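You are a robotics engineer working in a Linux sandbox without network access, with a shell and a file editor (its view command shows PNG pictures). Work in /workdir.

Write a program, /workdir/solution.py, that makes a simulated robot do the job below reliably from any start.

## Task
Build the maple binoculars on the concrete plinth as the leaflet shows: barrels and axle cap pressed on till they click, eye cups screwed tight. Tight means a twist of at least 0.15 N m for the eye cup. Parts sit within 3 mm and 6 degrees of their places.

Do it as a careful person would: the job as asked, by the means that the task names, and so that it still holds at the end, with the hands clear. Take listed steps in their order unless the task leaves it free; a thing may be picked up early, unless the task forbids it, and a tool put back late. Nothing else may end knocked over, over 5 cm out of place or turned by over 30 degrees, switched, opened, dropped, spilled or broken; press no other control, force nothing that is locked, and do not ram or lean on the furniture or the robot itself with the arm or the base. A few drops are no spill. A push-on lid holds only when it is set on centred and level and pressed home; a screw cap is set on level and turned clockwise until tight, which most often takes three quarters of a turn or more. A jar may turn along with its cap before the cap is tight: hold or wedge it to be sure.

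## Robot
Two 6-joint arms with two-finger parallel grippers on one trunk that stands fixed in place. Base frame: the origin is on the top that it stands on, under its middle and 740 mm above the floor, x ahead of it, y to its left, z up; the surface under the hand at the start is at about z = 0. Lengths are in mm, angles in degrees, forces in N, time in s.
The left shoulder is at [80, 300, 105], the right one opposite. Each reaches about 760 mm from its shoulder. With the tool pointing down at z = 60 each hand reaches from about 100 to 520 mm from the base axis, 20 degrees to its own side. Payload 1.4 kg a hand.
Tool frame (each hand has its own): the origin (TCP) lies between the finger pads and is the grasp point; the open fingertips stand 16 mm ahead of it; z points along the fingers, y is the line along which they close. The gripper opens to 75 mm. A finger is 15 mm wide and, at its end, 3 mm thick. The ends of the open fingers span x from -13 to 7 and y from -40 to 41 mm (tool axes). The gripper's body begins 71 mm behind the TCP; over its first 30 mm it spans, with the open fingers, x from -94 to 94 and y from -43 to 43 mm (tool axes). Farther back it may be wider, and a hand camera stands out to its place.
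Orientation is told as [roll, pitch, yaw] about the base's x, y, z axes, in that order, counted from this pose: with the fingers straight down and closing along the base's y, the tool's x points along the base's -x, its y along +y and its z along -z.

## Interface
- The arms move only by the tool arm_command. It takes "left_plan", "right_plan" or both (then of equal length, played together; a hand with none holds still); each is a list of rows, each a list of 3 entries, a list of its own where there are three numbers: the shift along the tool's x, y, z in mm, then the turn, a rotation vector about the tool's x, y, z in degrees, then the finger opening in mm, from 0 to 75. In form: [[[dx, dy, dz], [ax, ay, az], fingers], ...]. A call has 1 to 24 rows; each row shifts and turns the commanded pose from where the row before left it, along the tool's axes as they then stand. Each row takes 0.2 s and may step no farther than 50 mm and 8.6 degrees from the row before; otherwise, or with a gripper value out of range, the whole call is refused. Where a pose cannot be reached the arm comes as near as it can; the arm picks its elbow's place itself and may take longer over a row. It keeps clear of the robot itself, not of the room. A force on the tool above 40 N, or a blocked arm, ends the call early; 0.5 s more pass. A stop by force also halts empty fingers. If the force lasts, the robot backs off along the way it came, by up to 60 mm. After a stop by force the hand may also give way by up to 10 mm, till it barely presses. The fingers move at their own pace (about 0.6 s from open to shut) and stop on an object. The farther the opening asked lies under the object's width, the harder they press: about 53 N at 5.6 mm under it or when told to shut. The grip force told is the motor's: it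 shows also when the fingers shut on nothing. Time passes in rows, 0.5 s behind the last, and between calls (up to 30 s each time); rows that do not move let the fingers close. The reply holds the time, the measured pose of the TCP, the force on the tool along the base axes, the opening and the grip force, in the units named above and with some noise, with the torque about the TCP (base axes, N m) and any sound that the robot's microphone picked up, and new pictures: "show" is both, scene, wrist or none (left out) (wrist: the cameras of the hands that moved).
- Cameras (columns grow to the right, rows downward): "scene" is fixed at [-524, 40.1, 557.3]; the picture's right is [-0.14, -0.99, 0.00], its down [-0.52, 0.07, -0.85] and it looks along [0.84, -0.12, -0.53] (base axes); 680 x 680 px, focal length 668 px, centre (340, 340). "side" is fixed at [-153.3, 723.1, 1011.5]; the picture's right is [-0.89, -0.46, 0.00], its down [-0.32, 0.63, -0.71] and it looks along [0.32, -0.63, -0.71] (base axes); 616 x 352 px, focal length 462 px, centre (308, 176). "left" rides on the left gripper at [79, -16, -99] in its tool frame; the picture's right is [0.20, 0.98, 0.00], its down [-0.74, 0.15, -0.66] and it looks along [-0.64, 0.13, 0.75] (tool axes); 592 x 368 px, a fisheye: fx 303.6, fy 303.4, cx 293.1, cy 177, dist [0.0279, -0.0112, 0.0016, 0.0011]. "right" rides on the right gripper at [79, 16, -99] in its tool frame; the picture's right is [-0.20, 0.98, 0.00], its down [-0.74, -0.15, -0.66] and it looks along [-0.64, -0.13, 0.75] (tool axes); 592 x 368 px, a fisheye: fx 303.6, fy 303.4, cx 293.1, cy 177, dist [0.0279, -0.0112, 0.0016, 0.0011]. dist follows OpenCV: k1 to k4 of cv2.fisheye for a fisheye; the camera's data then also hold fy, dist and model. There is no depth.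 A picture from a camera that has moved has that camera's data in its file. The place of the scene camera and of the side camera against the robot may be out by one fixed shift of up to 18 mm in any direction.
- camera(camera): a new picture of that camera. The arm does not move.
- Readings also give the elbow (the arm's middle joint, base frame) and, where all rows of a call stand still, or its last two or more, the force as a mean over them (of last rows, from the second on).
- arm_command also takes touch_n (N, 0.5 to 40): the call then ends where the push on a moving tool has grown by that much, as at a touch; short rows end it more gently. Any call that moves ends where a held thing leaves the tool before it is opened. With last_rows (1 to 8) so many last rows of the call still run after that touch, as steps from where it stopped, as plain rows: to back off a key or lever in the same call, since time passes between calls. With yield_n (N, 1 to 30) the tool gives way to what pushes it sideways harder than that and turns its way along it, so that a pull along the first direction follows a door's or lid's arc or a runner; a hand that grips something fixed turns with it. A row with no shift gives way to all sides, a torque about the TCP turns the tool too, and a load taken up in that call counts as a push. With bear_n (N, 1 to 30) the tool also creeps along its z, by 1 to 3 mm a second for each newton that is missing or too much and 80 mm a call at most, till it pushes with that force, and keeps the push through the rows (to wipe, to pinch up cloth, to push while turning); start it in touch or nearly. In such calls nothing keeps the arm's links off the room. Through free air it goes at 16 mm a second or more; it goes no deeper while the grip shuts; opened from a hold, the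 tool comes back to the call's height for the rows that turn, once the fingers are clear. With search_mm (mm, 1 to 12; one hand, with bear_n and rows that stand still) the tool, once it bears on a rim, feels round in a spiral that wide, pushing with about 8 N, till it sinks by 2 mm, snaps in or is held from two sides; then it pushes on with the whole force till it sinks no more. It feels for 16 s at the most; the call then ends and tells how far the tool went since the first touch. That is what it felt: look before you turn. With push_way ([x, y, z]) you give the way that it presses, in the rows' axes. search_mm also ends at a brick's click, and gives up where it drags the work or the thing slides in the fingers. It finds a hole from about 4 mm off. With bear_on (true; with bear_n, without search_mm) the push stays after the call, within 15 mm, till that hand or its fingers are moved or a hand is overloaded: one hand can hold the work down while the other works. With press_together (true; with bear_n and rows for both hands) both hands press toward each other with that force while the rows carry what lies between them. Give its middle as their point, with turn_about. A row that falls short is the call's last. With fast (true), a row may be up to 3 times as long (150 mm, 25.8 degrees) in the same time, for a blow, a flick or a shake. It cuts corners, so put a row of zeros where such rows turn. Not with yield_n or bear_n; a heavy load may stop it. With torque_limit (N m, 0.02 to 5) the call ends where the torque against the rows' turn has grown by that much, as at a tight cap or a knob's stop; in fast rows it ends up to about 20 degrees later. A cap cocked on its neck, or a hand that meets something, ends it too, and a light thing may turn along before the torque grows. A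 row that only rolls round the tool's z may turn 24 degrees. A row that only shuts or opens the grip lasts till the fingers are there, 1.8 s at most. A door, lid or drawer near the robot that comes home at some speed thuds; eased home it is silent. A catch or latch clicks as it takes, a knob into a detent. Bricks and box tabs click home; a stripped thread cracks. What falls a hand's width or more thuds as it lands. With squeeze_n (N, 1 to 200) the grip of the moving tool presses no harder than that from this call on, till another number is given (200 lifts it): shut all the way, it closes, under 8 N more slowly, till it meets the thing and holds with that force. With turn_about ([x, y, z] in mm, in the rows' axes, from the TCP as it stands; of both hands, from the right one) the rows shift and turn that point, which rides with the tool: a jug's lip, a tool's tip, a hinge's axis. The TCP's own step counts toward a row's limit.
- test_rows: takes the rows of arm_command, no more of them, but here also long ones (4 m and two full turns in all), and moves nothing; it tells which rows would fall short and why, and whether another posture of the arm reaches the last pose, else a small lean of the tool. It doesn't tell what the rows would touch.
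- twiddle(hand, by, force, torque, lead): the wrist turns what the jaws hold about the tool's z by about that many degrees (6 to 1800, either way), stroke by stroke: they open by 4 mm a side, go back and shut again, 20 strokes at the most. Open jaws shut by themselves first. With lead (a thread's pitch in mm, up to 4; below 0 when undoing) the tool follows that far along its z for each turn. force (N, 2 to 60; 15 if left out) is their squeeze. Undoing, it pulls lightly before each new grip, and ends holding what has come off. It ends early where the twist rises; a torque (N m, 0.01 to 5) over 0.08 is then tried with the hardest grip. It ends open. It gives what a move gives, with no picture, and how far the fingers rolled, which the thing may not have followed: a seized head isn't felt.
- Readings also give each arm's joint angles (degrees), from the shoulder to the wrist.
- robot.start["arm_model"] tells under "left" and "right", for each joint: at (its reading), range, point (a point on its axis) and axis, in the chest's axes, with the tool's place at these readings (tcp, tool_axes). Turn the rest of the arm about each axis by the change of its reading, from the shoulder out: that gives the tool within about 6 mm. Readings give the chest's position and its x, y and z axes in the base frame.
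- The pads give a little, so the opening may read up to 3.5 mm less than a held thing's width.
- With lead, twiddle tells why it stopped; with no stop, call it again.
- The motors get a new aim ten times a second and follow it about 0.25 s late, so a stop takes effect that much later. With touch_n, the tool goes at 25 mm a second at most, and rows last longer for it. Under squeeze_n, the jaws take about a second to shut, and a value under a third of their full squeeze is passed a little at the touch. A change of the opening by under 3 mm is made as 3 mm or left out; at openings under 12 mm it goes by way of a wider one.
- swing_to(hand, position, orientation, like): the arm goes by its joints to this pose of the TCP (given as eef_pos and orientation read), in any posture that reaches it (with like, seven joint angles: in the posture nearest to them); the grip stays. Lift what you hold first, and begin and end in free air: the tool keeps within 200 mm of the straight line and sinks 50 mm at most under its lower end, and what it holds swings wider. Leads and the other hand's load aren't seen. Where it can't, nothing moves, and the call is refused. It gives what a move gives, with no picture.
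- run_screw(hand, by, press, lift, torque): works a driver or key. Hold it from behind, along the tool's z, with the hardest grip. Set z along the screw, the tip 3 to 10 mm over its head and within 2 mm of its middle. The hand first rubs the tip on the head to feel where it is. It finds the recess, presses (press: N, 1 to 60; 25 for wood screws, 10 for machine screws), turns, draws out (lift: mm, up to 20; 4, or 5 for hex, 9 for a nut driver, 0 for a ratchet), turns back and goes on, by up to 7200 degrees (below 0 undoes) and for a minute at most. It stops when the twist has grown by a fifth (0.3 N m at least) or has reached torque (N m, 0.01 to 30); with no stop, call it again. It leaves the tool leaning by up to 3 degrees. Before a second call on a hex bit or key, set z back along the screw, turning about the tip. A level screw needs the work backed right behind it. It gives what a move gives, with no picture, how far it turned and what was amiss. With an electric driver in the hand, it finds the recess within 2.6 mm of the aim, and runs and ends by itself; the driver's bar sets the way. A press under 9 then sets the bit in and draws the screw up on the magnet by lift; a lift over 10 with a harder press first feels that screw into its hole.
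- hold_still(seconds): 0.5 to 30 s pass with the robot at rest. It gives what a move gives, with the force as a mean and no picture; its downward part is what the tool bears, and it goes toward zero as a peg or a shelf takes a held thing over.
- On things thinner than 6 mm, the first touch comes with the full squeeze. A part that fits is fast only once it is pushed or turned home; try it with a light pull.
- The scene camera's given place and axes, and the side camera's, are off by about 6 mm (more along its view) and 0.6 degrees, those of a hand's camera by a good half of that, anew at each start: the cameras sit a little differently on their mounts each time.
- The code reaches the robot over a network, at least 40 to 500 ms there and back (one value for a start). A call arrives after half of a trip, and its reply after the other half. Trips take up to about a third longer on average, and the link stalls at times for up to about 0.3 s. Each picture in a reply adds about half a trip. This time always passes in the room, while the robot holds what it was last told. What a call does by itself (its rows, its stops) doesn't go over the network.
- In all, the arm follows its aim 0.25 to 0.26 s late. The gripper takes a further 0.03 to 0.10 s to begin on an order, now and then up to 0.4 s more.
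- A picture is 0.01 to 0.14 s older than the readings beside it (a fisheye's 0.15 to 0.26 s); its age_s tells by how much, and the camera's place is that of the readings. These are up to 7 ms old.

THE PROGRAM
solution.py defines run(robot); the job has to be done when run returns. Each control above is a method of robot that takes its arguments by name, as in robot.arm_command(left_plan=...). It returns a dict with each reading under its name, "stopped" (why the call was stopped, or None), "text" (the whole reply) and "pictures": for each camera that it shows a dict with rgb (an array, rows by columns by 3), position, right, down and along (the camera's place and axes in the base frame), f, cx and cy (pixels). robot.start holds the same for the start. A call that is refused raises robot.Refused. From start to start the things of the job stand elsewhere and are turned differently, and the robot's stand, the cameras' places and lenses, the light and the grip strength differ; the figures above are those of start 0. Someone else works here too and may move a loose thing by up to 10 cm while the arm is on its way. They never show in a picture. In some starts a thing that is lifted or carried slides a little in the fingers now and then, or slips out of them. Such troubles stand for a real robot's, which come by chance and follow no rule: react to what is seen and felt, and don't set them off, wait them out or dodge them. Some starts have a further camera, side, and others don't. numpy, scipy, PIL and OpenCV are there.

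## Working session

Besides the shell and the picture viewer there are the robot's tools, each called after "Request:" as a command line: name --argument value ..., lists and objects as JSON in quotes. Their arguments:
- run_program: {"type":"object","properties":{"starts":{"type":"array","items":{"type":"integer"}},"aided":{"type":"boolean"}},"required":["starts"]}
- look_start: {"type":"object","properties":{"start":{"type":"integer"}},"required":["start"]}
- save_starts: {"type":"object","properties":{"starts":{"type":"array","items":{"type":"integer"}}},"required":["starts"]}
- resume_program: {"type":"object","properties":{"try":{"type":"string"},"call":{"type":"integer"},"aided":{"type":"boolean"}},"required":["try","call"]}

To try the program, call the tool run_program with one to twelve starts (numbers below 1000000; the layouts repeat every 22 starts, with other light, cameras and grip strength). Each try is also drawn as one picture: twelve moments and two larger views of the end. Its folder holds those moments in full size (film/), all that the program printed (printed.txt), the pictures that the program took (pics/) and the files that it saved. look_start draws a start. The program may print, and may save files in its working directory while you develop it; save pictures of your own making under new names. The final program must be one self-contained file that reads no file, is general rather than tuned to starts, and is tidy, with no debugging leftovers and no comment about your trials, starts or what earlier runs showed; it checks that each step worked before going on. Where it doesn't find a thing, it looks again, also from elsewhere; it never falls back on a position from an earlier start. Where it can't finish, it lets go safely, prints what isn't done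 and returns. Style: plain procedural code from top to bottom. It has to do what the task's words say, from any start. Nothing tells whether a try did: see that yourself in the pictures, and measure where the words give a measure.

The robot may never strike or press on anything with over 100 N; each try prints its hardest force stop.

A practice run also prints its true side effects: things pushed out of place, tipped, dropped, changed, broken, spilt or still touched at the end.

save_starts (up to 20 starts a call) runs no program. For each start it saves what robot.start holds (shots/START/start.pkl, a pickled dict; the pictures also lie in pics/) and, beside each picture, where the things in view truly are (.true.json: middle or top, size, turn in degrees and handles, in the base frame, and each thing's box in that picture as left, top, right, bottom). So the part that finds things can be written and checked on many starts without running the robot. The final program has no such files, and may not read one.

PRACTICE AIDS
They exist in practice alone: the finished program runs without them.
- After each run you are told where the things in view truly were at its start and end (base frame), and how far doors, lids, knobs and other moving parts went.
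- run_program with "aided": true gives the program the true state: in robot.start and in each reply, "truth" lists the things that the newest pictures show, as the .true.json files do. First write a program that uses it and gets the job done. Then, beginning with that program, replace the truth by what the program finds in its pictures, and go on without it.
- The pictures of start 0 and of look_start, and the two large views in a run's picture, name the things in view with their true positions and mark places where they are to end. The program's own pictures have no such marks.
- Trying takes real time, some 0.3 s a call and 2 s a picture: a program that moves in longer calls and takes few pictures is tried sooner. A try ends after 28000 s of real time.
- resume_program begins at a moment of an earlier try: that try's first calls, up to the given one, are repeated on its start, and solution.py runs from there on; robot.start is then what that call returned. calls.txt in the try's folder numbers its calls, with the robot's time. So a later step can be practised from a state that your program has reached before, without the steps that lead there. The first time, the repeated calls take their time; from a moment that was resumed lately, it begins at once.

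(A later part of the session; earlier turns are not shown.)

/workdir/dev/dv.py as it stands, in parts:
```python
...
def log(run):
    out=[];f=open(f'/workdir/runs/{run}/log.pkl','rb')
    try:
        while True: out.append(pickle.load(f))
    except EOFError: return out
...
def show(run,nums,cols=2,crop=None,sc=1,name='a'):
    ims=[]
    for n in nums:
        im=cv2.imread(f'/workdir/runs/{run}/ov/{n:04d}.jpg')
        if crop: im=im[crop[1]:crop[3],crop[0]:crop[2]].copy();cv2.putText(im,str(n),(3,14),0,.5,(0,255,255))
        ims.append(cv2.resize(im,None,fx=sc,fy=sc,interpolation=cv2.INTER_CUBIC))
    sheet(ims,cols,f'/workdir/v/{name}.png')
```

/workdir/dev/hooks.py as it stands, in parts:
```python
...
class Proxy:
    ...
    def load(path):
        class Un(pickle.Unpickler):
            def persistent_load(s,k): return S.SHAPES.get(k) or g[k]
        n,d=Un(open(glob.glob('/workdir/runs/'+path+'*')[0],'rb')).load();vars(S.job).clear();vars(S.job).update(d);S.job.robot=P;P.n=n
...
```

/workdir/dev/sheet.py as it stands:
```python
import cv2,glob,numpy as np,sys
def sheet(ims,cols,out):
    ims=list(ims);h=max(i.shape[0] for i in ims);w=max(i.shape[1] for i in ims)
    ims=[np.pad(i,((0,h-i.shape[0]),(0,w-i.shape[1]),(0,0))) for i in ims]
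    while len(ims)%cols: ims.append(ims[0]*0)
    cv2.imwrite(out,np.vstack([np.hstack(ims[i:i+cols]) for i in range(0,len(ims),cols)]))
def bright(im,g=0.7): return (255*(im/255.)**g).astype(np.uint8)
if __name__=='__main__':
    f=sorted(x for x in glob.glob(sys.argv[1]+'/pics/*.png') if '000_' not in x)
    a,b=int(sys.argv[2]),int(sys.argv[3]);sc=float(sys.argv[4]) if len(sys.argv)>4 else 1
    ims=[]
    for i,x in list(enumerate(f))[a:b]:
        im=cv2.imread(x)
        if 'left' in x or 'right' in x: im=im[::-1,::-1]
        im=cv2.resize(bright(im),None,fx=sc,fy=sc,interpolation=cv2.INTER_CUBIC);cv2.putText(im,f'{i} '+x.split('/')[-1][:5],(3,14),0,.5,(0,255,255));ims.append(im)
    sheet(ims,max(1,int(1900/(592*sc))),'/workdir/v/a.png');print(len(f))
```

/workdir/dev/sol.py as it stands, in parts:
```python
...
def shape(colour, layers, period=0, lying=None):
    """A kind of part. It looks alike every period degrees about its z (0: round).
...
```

Request:
run_program --starts '[9,3]'

```text
start 9: the program ran to its end; ended at 223 s after 152 calls; force stops 0; side effects: bn hood0 is still touched; picture: runs/021_start9/film.png
truly, at the start (base frame, mm): concrete plinth middle [298.0, -125.0, 16.0], turned -88.0 degrees; axle bridge middle [416.0, -18.0, 37.0], turned 83.0 degrees; eyepiece yoke middle [416.0, -178.0, 6.0], turned -88.0 degrees; lens hood middle [131.0, -14.0, 17.0], turned 30.0 degrees; objective lens middle [283.0, 53.0, 8.0], turned -167.0 degrees; prism housing middle [436.0, 231.0, 39.0], turned 166.0 degrees; lens hood middle [138.0, -139.0, 17.0], turned -56.0 degrees; objective lens middle [186.0, -282.0, 8.0], turned -150.0 degrees; prism housing middle [267.0, -284.0, 39.0], turned 95.0 degrees; long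 eyepiece middle [217.0, 204.0, 13.0], turned 43.0 degrees; short eyepiece middle [460.0, -460.0, 7.0], turned 70.0 degrees; dioptre ring middle [498.0, -352.0, 6.0], turned -89.0 degrees; focus ring middle [459.0, 114.0, 7.0], turned -157.0 degrees; maple barrel middle [342.0, 319.0, 24.0], turned -69.0 degrees; eye cup middle [252.0, 120.0, 9.0], turned -127.0 degrees; maple barrel middle [380.0, -340.0, 24.0], turned -153.0 degrees
truly, at the end (base frame, mm): concrete plinth middle [298.0, -125.0, 16.0], turned -88.0 degrees; axle bridge middle [416.0, -18.0, 37.0], turned 83.0 degrees; eyepiece yoke middle [416.0, -178.0, 6.0], turned -88.0 degrees; lens hood middle [303.0, -175.0, 51.0], turned -15.0 degrees; objective lens middle [283.0, 53.0, 8.0], turned -167.0 degrees; prism housing middle [436.0, 231.0, 39.0], turned 166.0 degrees; lens hood middle [138.0, -139.0, 17.0], turned -56.0 degrees; objective lens middle [186.0, -282.0, 8.0], turned -150.0 degrees; prism housing middle [267.0, -284.0, 39.0], turned 95.0 degrees; long eyepiece middle [217.0, 204.0, 13.0], turned 43.0 degrees; short eyepiece middle [460.0, -460.0, 7.0], turned 70.0 degrees; dioptre ring middle [498.0, -352.0, 6.0], turned -89.0 degrees; focus ring middle [459.0, 114.0, 7.0], turned -157.0 degrees; maple barrel middle [342.0, 319.0, 24.0], turned -69.0 degrees; eye cup middle [252.0, 120.0, 9.0], turned -127.0 degrees; maple barrel middle [380.0, -340.0, 24.0], turned -153.0 degrees
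 in put_on
    engage(arm, step, spin)
    ~~~~~~^^^^^^^^^^^^^^^^^
  File "/workdir/dev/hooks.py", line 71, in w
    try: r=f(*a,**k)
           ~^^^^^^^^
  File "solution.py", line 1705, in engage
    raise Trouble(f"the {part.name} does not go on")
<run_path>.Trouble: the lens hood does not go on

calls 152 looks 59 real 218 cpu 13 []

start 3: the program ran to its end; ended at 285 s after 190 calls; force stops 0; side effects: bn lens0 is still touched; picture: runs/021_start3/film.png
truly, at the start (base frame, mm): concrete plinth middle [358.0, -205.0, 16.0], turned 122.0 degrees; axle bridge middle [426.0, -83.0, 37.0], turned 161.0 degrees; eyepiece yoke middle [623.0, -346.0, 6.0], turned 51.0 degrees; lens hood middle [271.0, -36.0, 17.0], turned -114.0 degrees; objective lens middle [123.0, 66.0, 8.0], turned -177.0 degrees; prism housing middle [176.0, -117.0, 39.0], turned -170.0 degrees; lens hood middle [222.0, -290.0, 17.0], turned -151.0 degrees; objective lens middle [404.0, -378.0, 8.0], turned 74.0 degrees; prism housing middle [725.0, -298.0, 39.0], turned 38.0 degrees; long eyepiece middle [231.0, 83.0, 13.0], turned 25.0 degrees; short eyepiece middle [600.0, -249.0, 7.0], turned -68.0 degrees; dioptre ring middle [509.0, -286.0, 6.0], turned 28.0 degrees; focus ring middle [160.0, 195.0, 7.0], turned 38.0 degrees; maple barrel middle [349.0, 139.0, 24.0], turned -145.0 degrees; eye cup middle [354.0, 15.0, 9.0], turned 113.0 degrees; maple barrel middle [512.0, -517.0, 24.0], turned -168.0 degrees
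truly, at the end (base frame, mm): concrete plinth middle [358.0, -205.0, 16.0], turned 122.0 degrees; axle bridge middle [426.0, -83.0, 37.0], turned 161.0 degrees; eyepiece yoke middle [623.0, -346.0, 6.0], turned 51.0 degrees; lens hood middle [385.0, -249.0, 39.0], turned -132.0 degrees; objective lens middle [388.0, -248.0, 67.0], turned 113.0 degrees; prism housing middle [176.0, -117.0, 39.0], turned -170.0 degrees; lens hood middle [329.0, -162.0, 39.0], turned -100.0 degrees; objective lens middle [404.0, -378.0, 8.0], turned 74.0 degrees; prism housing middle [725.0, -298.0, 39.0], turned 38.0 degrees; long eyepiece middle [231.0, 83.0, 13.0], turned 25.0 degrees; short eyepiece middle [600.0, -249.0, 7.0], turned -68.0 degrees; dioptre ring middle [509.0, -286.0, 6.0], turned 28.0 degrees; focus ring middle [160.0, 195.0, 7.0], turned 38.0 degrees; maple barrel middle [349.0, 139.0, 24.0], turned -145.0 degrees; eye cup middle [354.0, 15.0, 9.0], turned 113.0 degrees; maple barrel middle [512.0, -517.0, 24.0], turned -168.0 degrees
1722, in put_on
    engage(arm, step, spin)
    ~~~~~~^^^^^^^^^^^^^^^^^
  File "/workdir/dev/hooks.py", line 71, in w
    try: r=f(*a,**k)
           ~^^^^^^^^
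  File "solution.py", line 1705, in engage
    raise Trouble(f"the {part.name} does not go on")
<run_path>.Trouble: the lens does not go on

calls 190 looks 73 real 296 cpu 13 []
```

```bash
cd /workdir; sed -n '/pick right/,$p' runs/021_start9/log.txt | cut -c1-170 | head -90
```

```text
[49] pick right lens hood12 at [133.26  -6.38   0.03] w 55 cost 4.4 tilt 17 q [ 77.   3. 123.  37.  -0.   2.]
[53]  look r 18  pli0:84
[55]  look r 18  pli0:74 hoo12:69
[61]  settle 5 steps [ 0.04 -2.33 -4.51 -0.19  0.11 -0.12] -> [-0.38  0.44  0.58  0.42 -0.31  0.06] 0.9
[63]  look r 17  pli0:75 hoo12:64
[64] pick -> width 53.1 in hand off plan [-0.07  1.36 -1.13  0.04 -0.05 -0.11]
[64] put_on lens hood
[66]  look r 18 HELD 64% step [-0.14  0.13 -0.03 -0.16 -0.35  0.  ] pli0:93 hoo12:65
[67]  engage lens hood
[68]    look r 18 HELD 60% step [ 0.1   0.15 -0.23 -0.2  -0.06 -0.  ] pli0:96 hou1:91 hoo12:60
[69]      amend [ 2.02 -1.85 -3.75  0.49 -0.9  -0.21] 5.6 dq [-0.01  0.69  0.01 -0.42 -0.   -2.29]
[70]      amend [ 0.13 -0.54 -0.86  1.22 -0.85 -2.39] 1.1 dq [ 0.   -0.   -0.   -0.    0.11 -0.43]
[70]    settle 2 steps [ 2.02 -1.85 -3.75  0.49 -0.9  -0.21] -> [-0.23  0.12 -0.88  1.42 -0.74 -2.77] 0.8
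[71]    look r 18 HELD 61% step [ 0.13  0.32 -0.21 -0.45 -0.05  0.04] pli0:96 hou1:85 hoo12:62
[72]      amend [-0.3  -0.42 -1.01  1.32 -0.71 -2.79] 1.6 dq [ 0.09  0.21  0.    0.01 -0.01 -0.1 ]
[73]    look r 18 HELD 62% step [ 0.21  0.4  -0.29 -0.53  0.03  0.11] pli0:96 hou1:88 hoo12:63
[74]      amend [-0.17 -0.18 -0.07  1.42 -0.91 -2.89] 1.5 dq [-0.11 -0.    0.   -0.    0.01 -0.11]
[75]    look r 18 HELD 60% step [ 0.28  0.35 -0.39 -0.47  0.09  0.08] pli0:98 hou1:89 hoo12:61
[76]      amend [-0.23 -0.13 -0.09  1.42 -0.88 -2.95] 1.5 dq [ 0.01  0.   -0.    0.   -0.    0.  ]
[77]    look r 18 HELD 61% step [ 0.18  0.34 -0.26 -0.5   0.01  0.09] pli0:98 hou1:89 hoo12:62
[78]      amend [-0.3  -0.14 -0.24  1.4  -0.86 -2.95] 1.5 dq [ 0.01 -0.   -0.1  -0.    0.    0.  ]
[79]    look r 18 HELD 60% step [ 0.21  0.36 -0.29 -0.52  0.03  0.1 ] pli0:98 hou1:88 hoo12:61
[80]      amend [-0.31 -0.2  -0.28  1.41 -0.86 -2.94] 1.6 dq [ 0.12 -0.    0.   -0.   -0.   -0.  ]
[81]    look r 18 HELD 62% step [ 0.19  0.36 -0.26 -0.51  0.01  0.08] pli0:98 hou1:87 hoo12:62
[82]      amend [-0.34 -0.25 -0.37  1.41 -0.85 -2.94] 1.6 dq [-0.15 -0.    0.   -0.   -0.   -0.  ]
[83]    look r 18 HELD 61% step [ 0.19  0.36 -0.26 -0.54  0.    0.08] pli0:97 hou1:87 hoo12:61
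[84]      amend [-0.34 -0.2  -0.08  1.42 -0.89 -2.94] 1.7 dq [0.02 0.1  0.2  0.   0.   0.  ]
[85]    look r 18 HELD 60% step [ 0.27  0.37 -0.35 -0.48  0.07  0.12] pli0:93 hou1:86 hoo12:60
[86]      amend [ 0.54  0.23  0.64  1.5  -1.06 -2.94] 1.8 dq [-0.01 -0.1  -0.    0.    0.    0.  ]
[87]    look r 18 HELD 61% step [ 0.3   0.43 -0.39 -0.54  0.08  0.14] pli0:95 hou1:86 hoo12:62
[88]      amend [ 0.39  0.15  0.31  1.46 -0.99 -2.94] 1.7 dq [ 0.13 -0.    0.   -0.01 -0.    0.11]
[89]    look r 18 HELD 61% step [ 0.26  0.38 -0.35 -0.5   0.06  0.11] pli0:94 hou1:89 hoo12:61
[90]      amend [ 0.36  0.04  0.2   1.47 -0.96 -2.94] 1.6 dq [-0.03 -0.   -0.1   0.   -0.   -0.1 ]
[91]    look r 18 HELD 64% step [ 0.25  0.37 -0.32 -0.51  0.09  0.11] pli0:96 hou1:83 hoo12:65
[92]      amend [ 0.28  0.05  0.21  1.46 -0.93 -2.95] 1.4 dq [ 0.01  0.   -0.    0.   -0.11 -0.11]
[92]   line_up -> xy [0.62 0.79] over-top 2.8 over-seat 12.1 tilt [0.14 0.95] yaw 0.0 F [0.0, -0.1, -0.6] w 53.1
[93]   dip -> xy [0.25 0.83] over-top 1.7 over-seat 11.0 tilt [0.39 1.22] yaw 0.0 F [-4.1, -2.9, 1.7] w 53.1
[94]   dip -> xy [0.29 0.66] over-top 1.7 over-seat 11.0 tilt [0.58 1.3 ] yaw 0.0 F [-3.4, -3.0, 2.2] w 53.1
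[95]   dip -> xy [0.29 0.74] over-top 1.7 over-seat 11.0 tilt [0.56 1.3 ] yaw -0.0 F [-2.4, -2.8, 2.2] w 53.1
[96]   dip -> xy [0.96 0.78] over-top 4.0 over-seat 13.3 tilt [0.16 0.96] yaw -0.0 F [-0.5, -0.7, -1.0] w 53.1
[97]    look r 18 HELD 60% step [ 0.19  0.3  -0.31 -0.42 -0.05  0.06] pli0:94 hou1:84 hoo12:61
[98]      amend [-0.42 -0.3  -1.17  1.44 -0.85 -3.09] 1.6 dq [-0.08  0.5   0.   -0.   -0.    0.  ]
[99]    look r 18 HELD 59% step [ 0.33  0.38 -0.43 -0.46  0.11  0.11] pli0:97 hou1:91 hoo12:60
[100]      amend [ 0.05  0.02  0.95  1.62 -1.32 -3.1 ] 1.6 dq [ 0.17 -0.63  0.   -0.    0.    0.  ]
[101]    look r 18 HELD 59% step [ 0.09  0.28 -0.2  -0.4  -0.1   0.04] pli0:96 hou1:88 hoo12:59
[102]      amend [-0.58 -0.48 -1.71  1.4  -0.73 -3.07] 1.9 dq [ 0.07  0.21 -0.    0.01  0.11 -0.1 ]
[103]    look r 18 HELD 60% step [ 0.16  0.35 -0.25 -0.45 -0.03  0.07] pli0:96 hou1:89 hoo12:60
[104]      amend [-0.39 -0.36 -0.9   1.54 -0.93 -3.16] 1.8 dq [-0.16  0.21  0.   -0.   -0.11 -0.1 ]
[105]    look r 18 HELD 62% step [ 0.22  0.44 -0.36 -0.56  0.01  0.14] pli0:94 hou1:89 hoo12:62
[106]      amend [-0.33 -0.15 -0.28  1.6  -1.03 -3.29] 1.7 dq [ 0.03  0.   -0.11  0.    0.   -0.  ]
[107]    look r 18 HELD 60% step [ 0.22  0.43 -0.32 -0.58  0.01  0.14] pli0:96 hou1:85 hoo12:61
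[108]      amend [-0.34 -0.22 -0.31  1.61 -1.02 -3.28] 1.8 dq [-0.02 -0.    0.   -0.   -0.    0.  ]
[109]    look r 18 HELD 60% step [ 0.19  0.4  -0.32 -0.54 -0.01  0.1 ] pli0:96 hou1:88 hoo12:60
[110]      amend [-0.4  -0.19 -0.33  1.59 -1.02 -3.29] 1.8 dq [ 0.02  0.   -0.    0.    0.    0.  ]
[111]    look r 18 HELD 60% step [ 0.19  0.39 -0.32 -0.53 -0.01  0.11] pli0:95 hou1:85 hoo12:60
[112]      amend [-0.36 -0.21 -0.35  1.6  -1.01 -3.29] 1.8 dq [0.12 0.   0.   0.   0.11 0.  ]
[113]    look r 18 HELD 60% step [ 0.19  0.39 -0.27 -0.53  0.03  0.09] pli0:96 hou1:85 hoo12:60
[114]      amend [-0.34 -0.29 -0.41  1.61 -1.02 -3.28] 1.8 dq [-0.02  0.    0.   -0.   -0.11 -0.1 ]
[115]    look r 18 HELD 61% step [ 0.25  0.45 -0.39 -0.6  -0.01  0.14] pli0:95 hou1:87 hoo12:61
[116]      amend [-0.43 -0.18 -0.46  1.61 -0.98 -3.39] 1.8 dq [ 0.02  0.   -0.   -0.    0.11  0.33]
[117]    look r 18 HELD 60% step [ 0.19  0.36 -0.31 -0.46 -0.03  0.07] pli0:95 hou1:86 hoo12:60
[118]      amend [-0.31 -0.43 -0.49  1.56 -1.04 -3.16] 2.0 dq [-0.02 -0.    0.01 -0.   -0.11 -0.22]
[119]    look r 18 HELD 61% step [ 0.22  0.38 -0.36 -0.51 -0.02  0.1 ] pli0:95 hou1:85 hoo12:62
[120]      amend [-0.47 -0.27 -0.5   1.58 -1.01 -3.34] 1.9 dq [-0.11  0.    0.1   0.    0.   -0.  ]
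[120]   line_up -> xy [1.23 0.12] over-top 3.0 over-seat 12.3 tilt [0.27 1.19] yaw -0.0 F [-0.5, -0.4, -1.0] w 53.1
[121]   dip -> xy [1.21 0.59] over-top 2.0 over-seat 11.3 tilt [0.42 1.39] yaw 0.0 F [-4.3, -2.3, 1.9] w 53.1
[122]   dip -> xy [0.84 0.12] over-top 2.0 over-seat 11.3 tilt [0.62 1.48] yaw 0.0 F [-3.9, -2.0, 0.7] w 53.1
[123]   dip -> xy [1.09 0.78] over-top 2.0 over-seat 11.3 tilt [0.65 1.38] yaw -0.0 F [-2.5, -0.8, 1.5] w 53.1
[124]   dip -> xy [2.07 1.23] over-top 6.1 over-seat 15.4 tilt [-0.18  0.96] yaw -0.0 F [0.4, 0.3, -0.2] w 53.1
[125]    look r 18 HELD 62% step [ 0.04  0.23 -0.19 -0.33 -0.2   0.01] pli0:96 hou1:87 hoo12:62
[126]      amend [-0.88 -0.59 -2.82  1.45 -0.73 -3.34] 2.2 dq [-0.01  0.6  -0.   -0.   -0.   -0.1 ]
[127]    look r 18 HELD 62% step [ 0.2   0.37 -0.34 -0.48 -0.03  0.07] pli0:97 hou1:87 hoo12:62
[128]      amend [-0.31 -0.32 -0.39  1.71 -1.21 -3.39] 1.9 dq [-0.02 -0.   -0.    0.   -0.    0.01]
[129]    look r 18 HELD 61% step [ 0.2   0.37 -0.32 -0.46 -0.01  0.08] pli0:96 hou1:87 hoo12:62
[130]      amend [-0.34 -0.28 -0.4   1.69 -1.21 -3.42] 1.9 dq [-0.11  0.   -0.    0.    0.   -0.11]
[131]    look r 18 HELD 62% step [ 0.23  0.32 -0.36 -0.4   0.    0.07] pli0:96 hou1:87 hoo12:62
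[132]      amend [-0.44 -0.2  -0.45  1.71 -1.2  -3.52] 2.0 dq [ 0.15 -0.    0.21 -0.    0.    0.  ]
[133]    look r 18 HELD 59% step [ 0.33  0.44 -0.46 -0.57  0.07  0.14] pli0:97 hou1:87 hoo12:59
[134]      amend [ 0.52  0.2   0.41  1.8  -1.38 -3.52] 2.1 dq [-0.04 -0.   -0.   -0.1  -0.   -0.  ]
[135]    look r 18 HELD 59% step [ 0.22  0.35 -0.33 -0.43 -0.02  0.07] pli0:97 hou1:87 hoo12:60
[136]      amend [-0.07 -0.07  0.39  1.73 -1.21 -3.53] 1.6 dq [ 0.13 -0.31 -0.    0.01  0.11  0.  ]
[137]    look r 18 HELD 60% step [ 0.17  0.32 -0.28 -0.48 -0.05  0.08] pli0:95 hou1:88 hoo12:61
[138]      amend [-0.24 -0.29 -0.78  1.65 -1.01 -3.52] 1.7 dq [-0.03  0.1   0.   -0.   -0.11  0.01]
[139]    look r 18 HELD 63% step [ 0.18  0.33 -0.31 -0.44 -0.05  0.07] pli0:96 hou1:87 hoo12:63
[140]      amend [-0.24 -0.27 -0.73  1.65 -1.01 -3.56] 1.7 dq [ 0.01 -0.   -0.    0.    0.   -0.11]
[141]    look r 18 HELD 61% step [ 0.17  0.37 -0.29 -0.49 -0.04  0.09] pli0:95 hou1:88 hoo12:61
[142]      amend [-0.28 -0.21 -0.71  1.68 -1.   -3.66] 1.6 dq [-0.    0.    0.   -0.    0.11 -0.  ]
[143]    look r 18 HELD 63% step [ 0.22  0.37 -0.37 -0.47 -0.06  0.08] pli0:94 hou1:85 hoo12:64
[144]      amend [-0.19 -0.22 -0.44  1.72 -1.08 -3.67] 1.7 dq [-0.01  0.    0.   -0.   -0.11 -0.1 ]
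[145]    look r 18 HELD 62% step [ 0.21  0.44 -0.35 -0.57 -0.01  0.13] pli0:96 hou1:88 hoo12:63
```

```bash
cd /workdir; sed -n '/pick right/,$p' runs/021_start3/log.txt | grep -v "look\|amend" | cut -c1-170 | head -70
```

```text
[40] pick right lens hood1 at [274.45 -39.37   0.03] w 55 cost 4.4 tilt 17 q [ 50.  13. 112.  39.   5.  20.]
[45]  settle 0 steps [ 0.12  0.23 -0.49  0.27 -0.14  0.  ] -> [ 0.12  0.23 -0.49  0.27 -0.14  0.  ] 0.7
[48] pick -> width 54.4 in hand off plan [ 1.17  1.14  0.35 -0.47  0.08 -0.13]
[48] put_on lens hood
[51]  engage lens hood
[55]    settle 3 steps [ 1.22 -1.71 -1.78  0.04 -1.07 -0.11] -> [ 0.36  0.83  0.47  0.52 -0.97 -1.47] 1.5
[64]   line_up -> xy [0.71 0.14] over-top 2.7 over-seat 12.0 tilt [0.16 0.45] yaw -0.0 F [-0.9, -1.0, -0.9] w 54.4
[65]   dip -> xy [-0.56  0.02] over-top -2.8 over-seat 6.5 tilt [1.14 0.58] yaw 0.0 F [-1.6, -0.1, -0.8] w 54.4
[65]  engage -> xy [-0.56  0.02] over-top -2.8 over-seat 6.5 tilt [1.14 0.58] yaw 0.0 F [-1.6, -0.1, -0.8] w 54.4
[67]   dip -> xy [-1.7   0.92] over-top -9.2 over-seat 0.1 tilt [ 0.55 -0.07] yaw -0.0 F [-1.9, -0.5, 1.6] w 54.4
[67]  slide_home -> xy [-1.7   0.92] over-top -9.2 over-seat 0.1 tilt [ 0.55 -0.07] yaw -0.0 F [-1.9, -0.5, 1.6] w 54.4
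[70] PLACED [-0.98  0.42  0.42 -0.24 -0.45 -0.01]
[70] pick right lens hood10 at [ 223.4  -293.38    0.01] w 55 cost 4.5 tilt 17 q [  4. -26. 146.  47.   9.  33.]
[78]  settle 3 steps [-1.87 -0.69 -2.17  0.05  0.17 -0.03] -> [-0.44  0.61  0.04  0.12 -0.01  0.4 ] 0.6
[81] pick -> width 54.7 in hand off plan [ 0.36  1.12 -0.61 -0.15  0.27 -0.22]
[81] put_on lens hood
[84]  engage lens hood
[103]   line_up -> xy [0.77 0.49] over-top 2.8 over-seat 12.1 tilt [0.29 0.2 ] yaw -0.0 F [0.0, -0.6, -1.5] w 54.7
[104]   dip -> xy [-0.94 -0.18] over-top -4.3 over-seat 5.0 tilt [1.57 0.78] yaw -0.0 F [0.7, -0.1, -0.1] w 54.7
[104]  engage -> xy [-0.94 -0.18] over-top -4.3 over-seat 5.0 tilt [1.57 0.78] yaw -0.0 F [0.7, -0.1, -0.1] w 54.7
[105]  slide_home -> xy [-1.46 -0.67] over-top -9.0 over-seat 0.3 tilt [0.29 0.02] yaw 0.0 F [-0.8, -0.9, 1.7] w 54.7
[108] PLACED [-1.22 -0.41  0.68  0.11 -0.2   0.15]
[108] pick right lens9 at [132.02  65.7    0.13] w 41 cost 5.5 tilt 17 q [ 78.  19. 105.  39.   0.   3.]
[114]  settle 1 steps [-1.91 -0.28 -3.94 -0.35  0.01  0.47] -> [-0.29 -0.08 -0.17  0.18 -0.03 -0.01] 0.3
[117] pick -> width 39.6 in hand off plan [ 0.02  0.87 -0.17  0.11 -0.95 -0.07]
[117] put_on lens
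[121]  engage lens
[125]    settle 3 steps [ 4.09  0.86 -5.87 -0.32 -1.57 -0.01] -> [-1.77  0.61 -0.94 -0.32 -1.15  0.05] 2.9
[127]    settle 1 steps [-1.68  0.2  -1.36 -0.37 -1.09 -0.06] -> [-0.02 -0.03 -0.45 -0.42 -1.32  0.2 ] 0.5
[130]   line_up -> xy [0.65 0.11] over-top 2.8 over-seat 10.2 tilt [ 0.68 -0.55] yaw 0.0 F [0.8, 0.9, -0.1] w 39.6
[131]   dip -> xy [0.62 0.04] over-top 2.6 over-seat 10.0 tilt [ 0.72 -0.54] yaw 0.0 F [-1.7, 0.3, 1.3] w 39.6
[132]   dip -> xy [0.43 0.83] over-top 2.0 over-seat 9.4 tilt [ 0.82 -0.52] yaw -0.0 F [-1.5, -0.3, 2.1] w 39.6
[133]   dip -> xy [1.02 0.62] over-top 2.5 over-seat 9.9 tilt [ 0.72 -0.54] yaw -0.0 F [-2.2, 0.6, 2.3] w 39.6
[134]   dip -> xy [1.58 1.6 ] over-top 7.4 over-seat 14.8 tilt [-0.23 -0.66] yaw -0.0 F [2.8, 0.4, -0.2] w 39.6
[158]   line_up -> xy [0.82 0.7 ] over-top 3.6 over-seat 11.0 tilt [ 0.56 -0.5 ] yaw 0.0 F [2.3, -0.4, 0.0] w 39.6
[159]   dip -> xy [0.23 0.4 ] over-top 2.7 over-seat 10.1 tilt [ 0.81 -0.47] yaw -0.0 F [-2.4, -0.4, 0.9] w 39.6
[160]   dip -> xy [ 0.83 -0.24] over-top 2.7 over-seat 10.1 tilt [ 0.8  -0.48] yaw -0.0 F [-5.2, -0.7, 0.4] w 39.6
[161]   dip -> xy [0.78 0.  ] over-top 2.7 over-seat 10.1 tilt [ 0.8  -0.48] yaw 0.0 F [-5.4, -0.9, 0.7] w 39.6
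[162]   dip -> xy [ 0.99 -0.05] over-top 4.0 over-seat 11.4 tilt [ 0.48 -0.52] yaw 0.0 F [1.6, -0.1, -0.2] w 39.6
[186]   line_up -> xy [1.   0.04] over-top 3.7 over-seat 11.1 tilt [ 0.52 -0.63] yaw -0.0 F [2.4, -0.6, -0.6] w 39.6
[187]   dip -> xy [0.29 0.76] over-top 2.8 over-seat 10.2 tilt [ 0.77 -0.6 ] yaw 0.0 F [-3.5, 0.7, 0.4] w 39.6
[188]   dip -> xy [1.32 0.6 ] over-top 2.8 over-seat 10.2 tilt [ 0.66 -0.61] yaw 0.0 F [-2.5, -0.2, 0.8] w 39.6
[189]   dip -> xy [1.15 1.48] over-top 2.8 over-seat 10.2 tilt [ 0.67 -0.61] yaw -0.0 F [-1.5, -0.6, 1.7] w 39.6
[190]   dip -> xy [1.2  2.07] over-top 7.0 over-seat 14.4 tilt [-0.07 -0.73] yaw 0.0 F [2.6, 0.4, 1.5] w 39.6
Traceback (most recent call last):
  File "solution.py", line 1768, in run
    pick(arm,part,g);put_on(arm,step)
                     ~~~~~~^^^^^^^^^^
  File "/workdir/dev/hooks.py", line 71, in w
    try: r=f(*a,**k)
           ~^^^^^^^^
  File "solution.py", line 1722, in put_on
    engage(arm, step, spin)
    ~~~~~~^^^^^^^^^^^^^^^^^
  File "/workdir/dev/hooks.py", line 71, in w
    try: r=f(*a,**k)
           ~^^^^^^^^
  File "solution.py", line 1705, in engage
    raise Trouble(f"the {part.name} does not go on")
<run_path>.Trouble: the lens does not go on
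```

```bash
cd /workdir; cat > dev/zm.py <<'E'
import sys;sys.path.insert(0,'/workdir/dev')
from dv import *
def raw(run,n): return cv2.imdecode(pickle.load(open(f'/workdir/runs/{run}/ov/{n:04d}.pkl','rb'))['png'],1)[...,::-1]
def zm(items,crop=(200,40,420,200),sc=3.5,cols=2,name='a',both=True):
    ims=[]
    for run,n in items:
        run=glob.glob('/workdir/runs/'+run+'*')[0].split('/')[-1]
        im=bright(np.ascontiguousarray(raw(run,n)))[::-1,::-1]
        im=cv2.resize(np.ascontiguousarray(im[crop[1]:crop[3],crop[0]:crop[2]]),None,fx=sc,fy=sc,interpolation=cv2.INTER_CUBIC);cv2.putText(im,f'{run} {n}',(3,14),0,.5,(0,255,255));ims.append(im)
        if both:
            o=cv2.imread(f'/workdir/runs/{run}/ov/{n:04d}.jpg');c=[int(v*1.5) for v in crop];ims.append(cv2.resize(o[c[1]:c[3],c[0]:c[2]],im.shape[1::-1],interpolation=cv2.INTER_CUBIC))
    sheet(ims,cols,f'/workdir/v/{name}.png')
E
python3 -c "
import sys;sys.path.insert(0,'dev');from zm import *
zm([('021_start9',91),('021_start3',130)],crop=(180,90,420,290),sc=3.2)"
```

```text
(no output)
```

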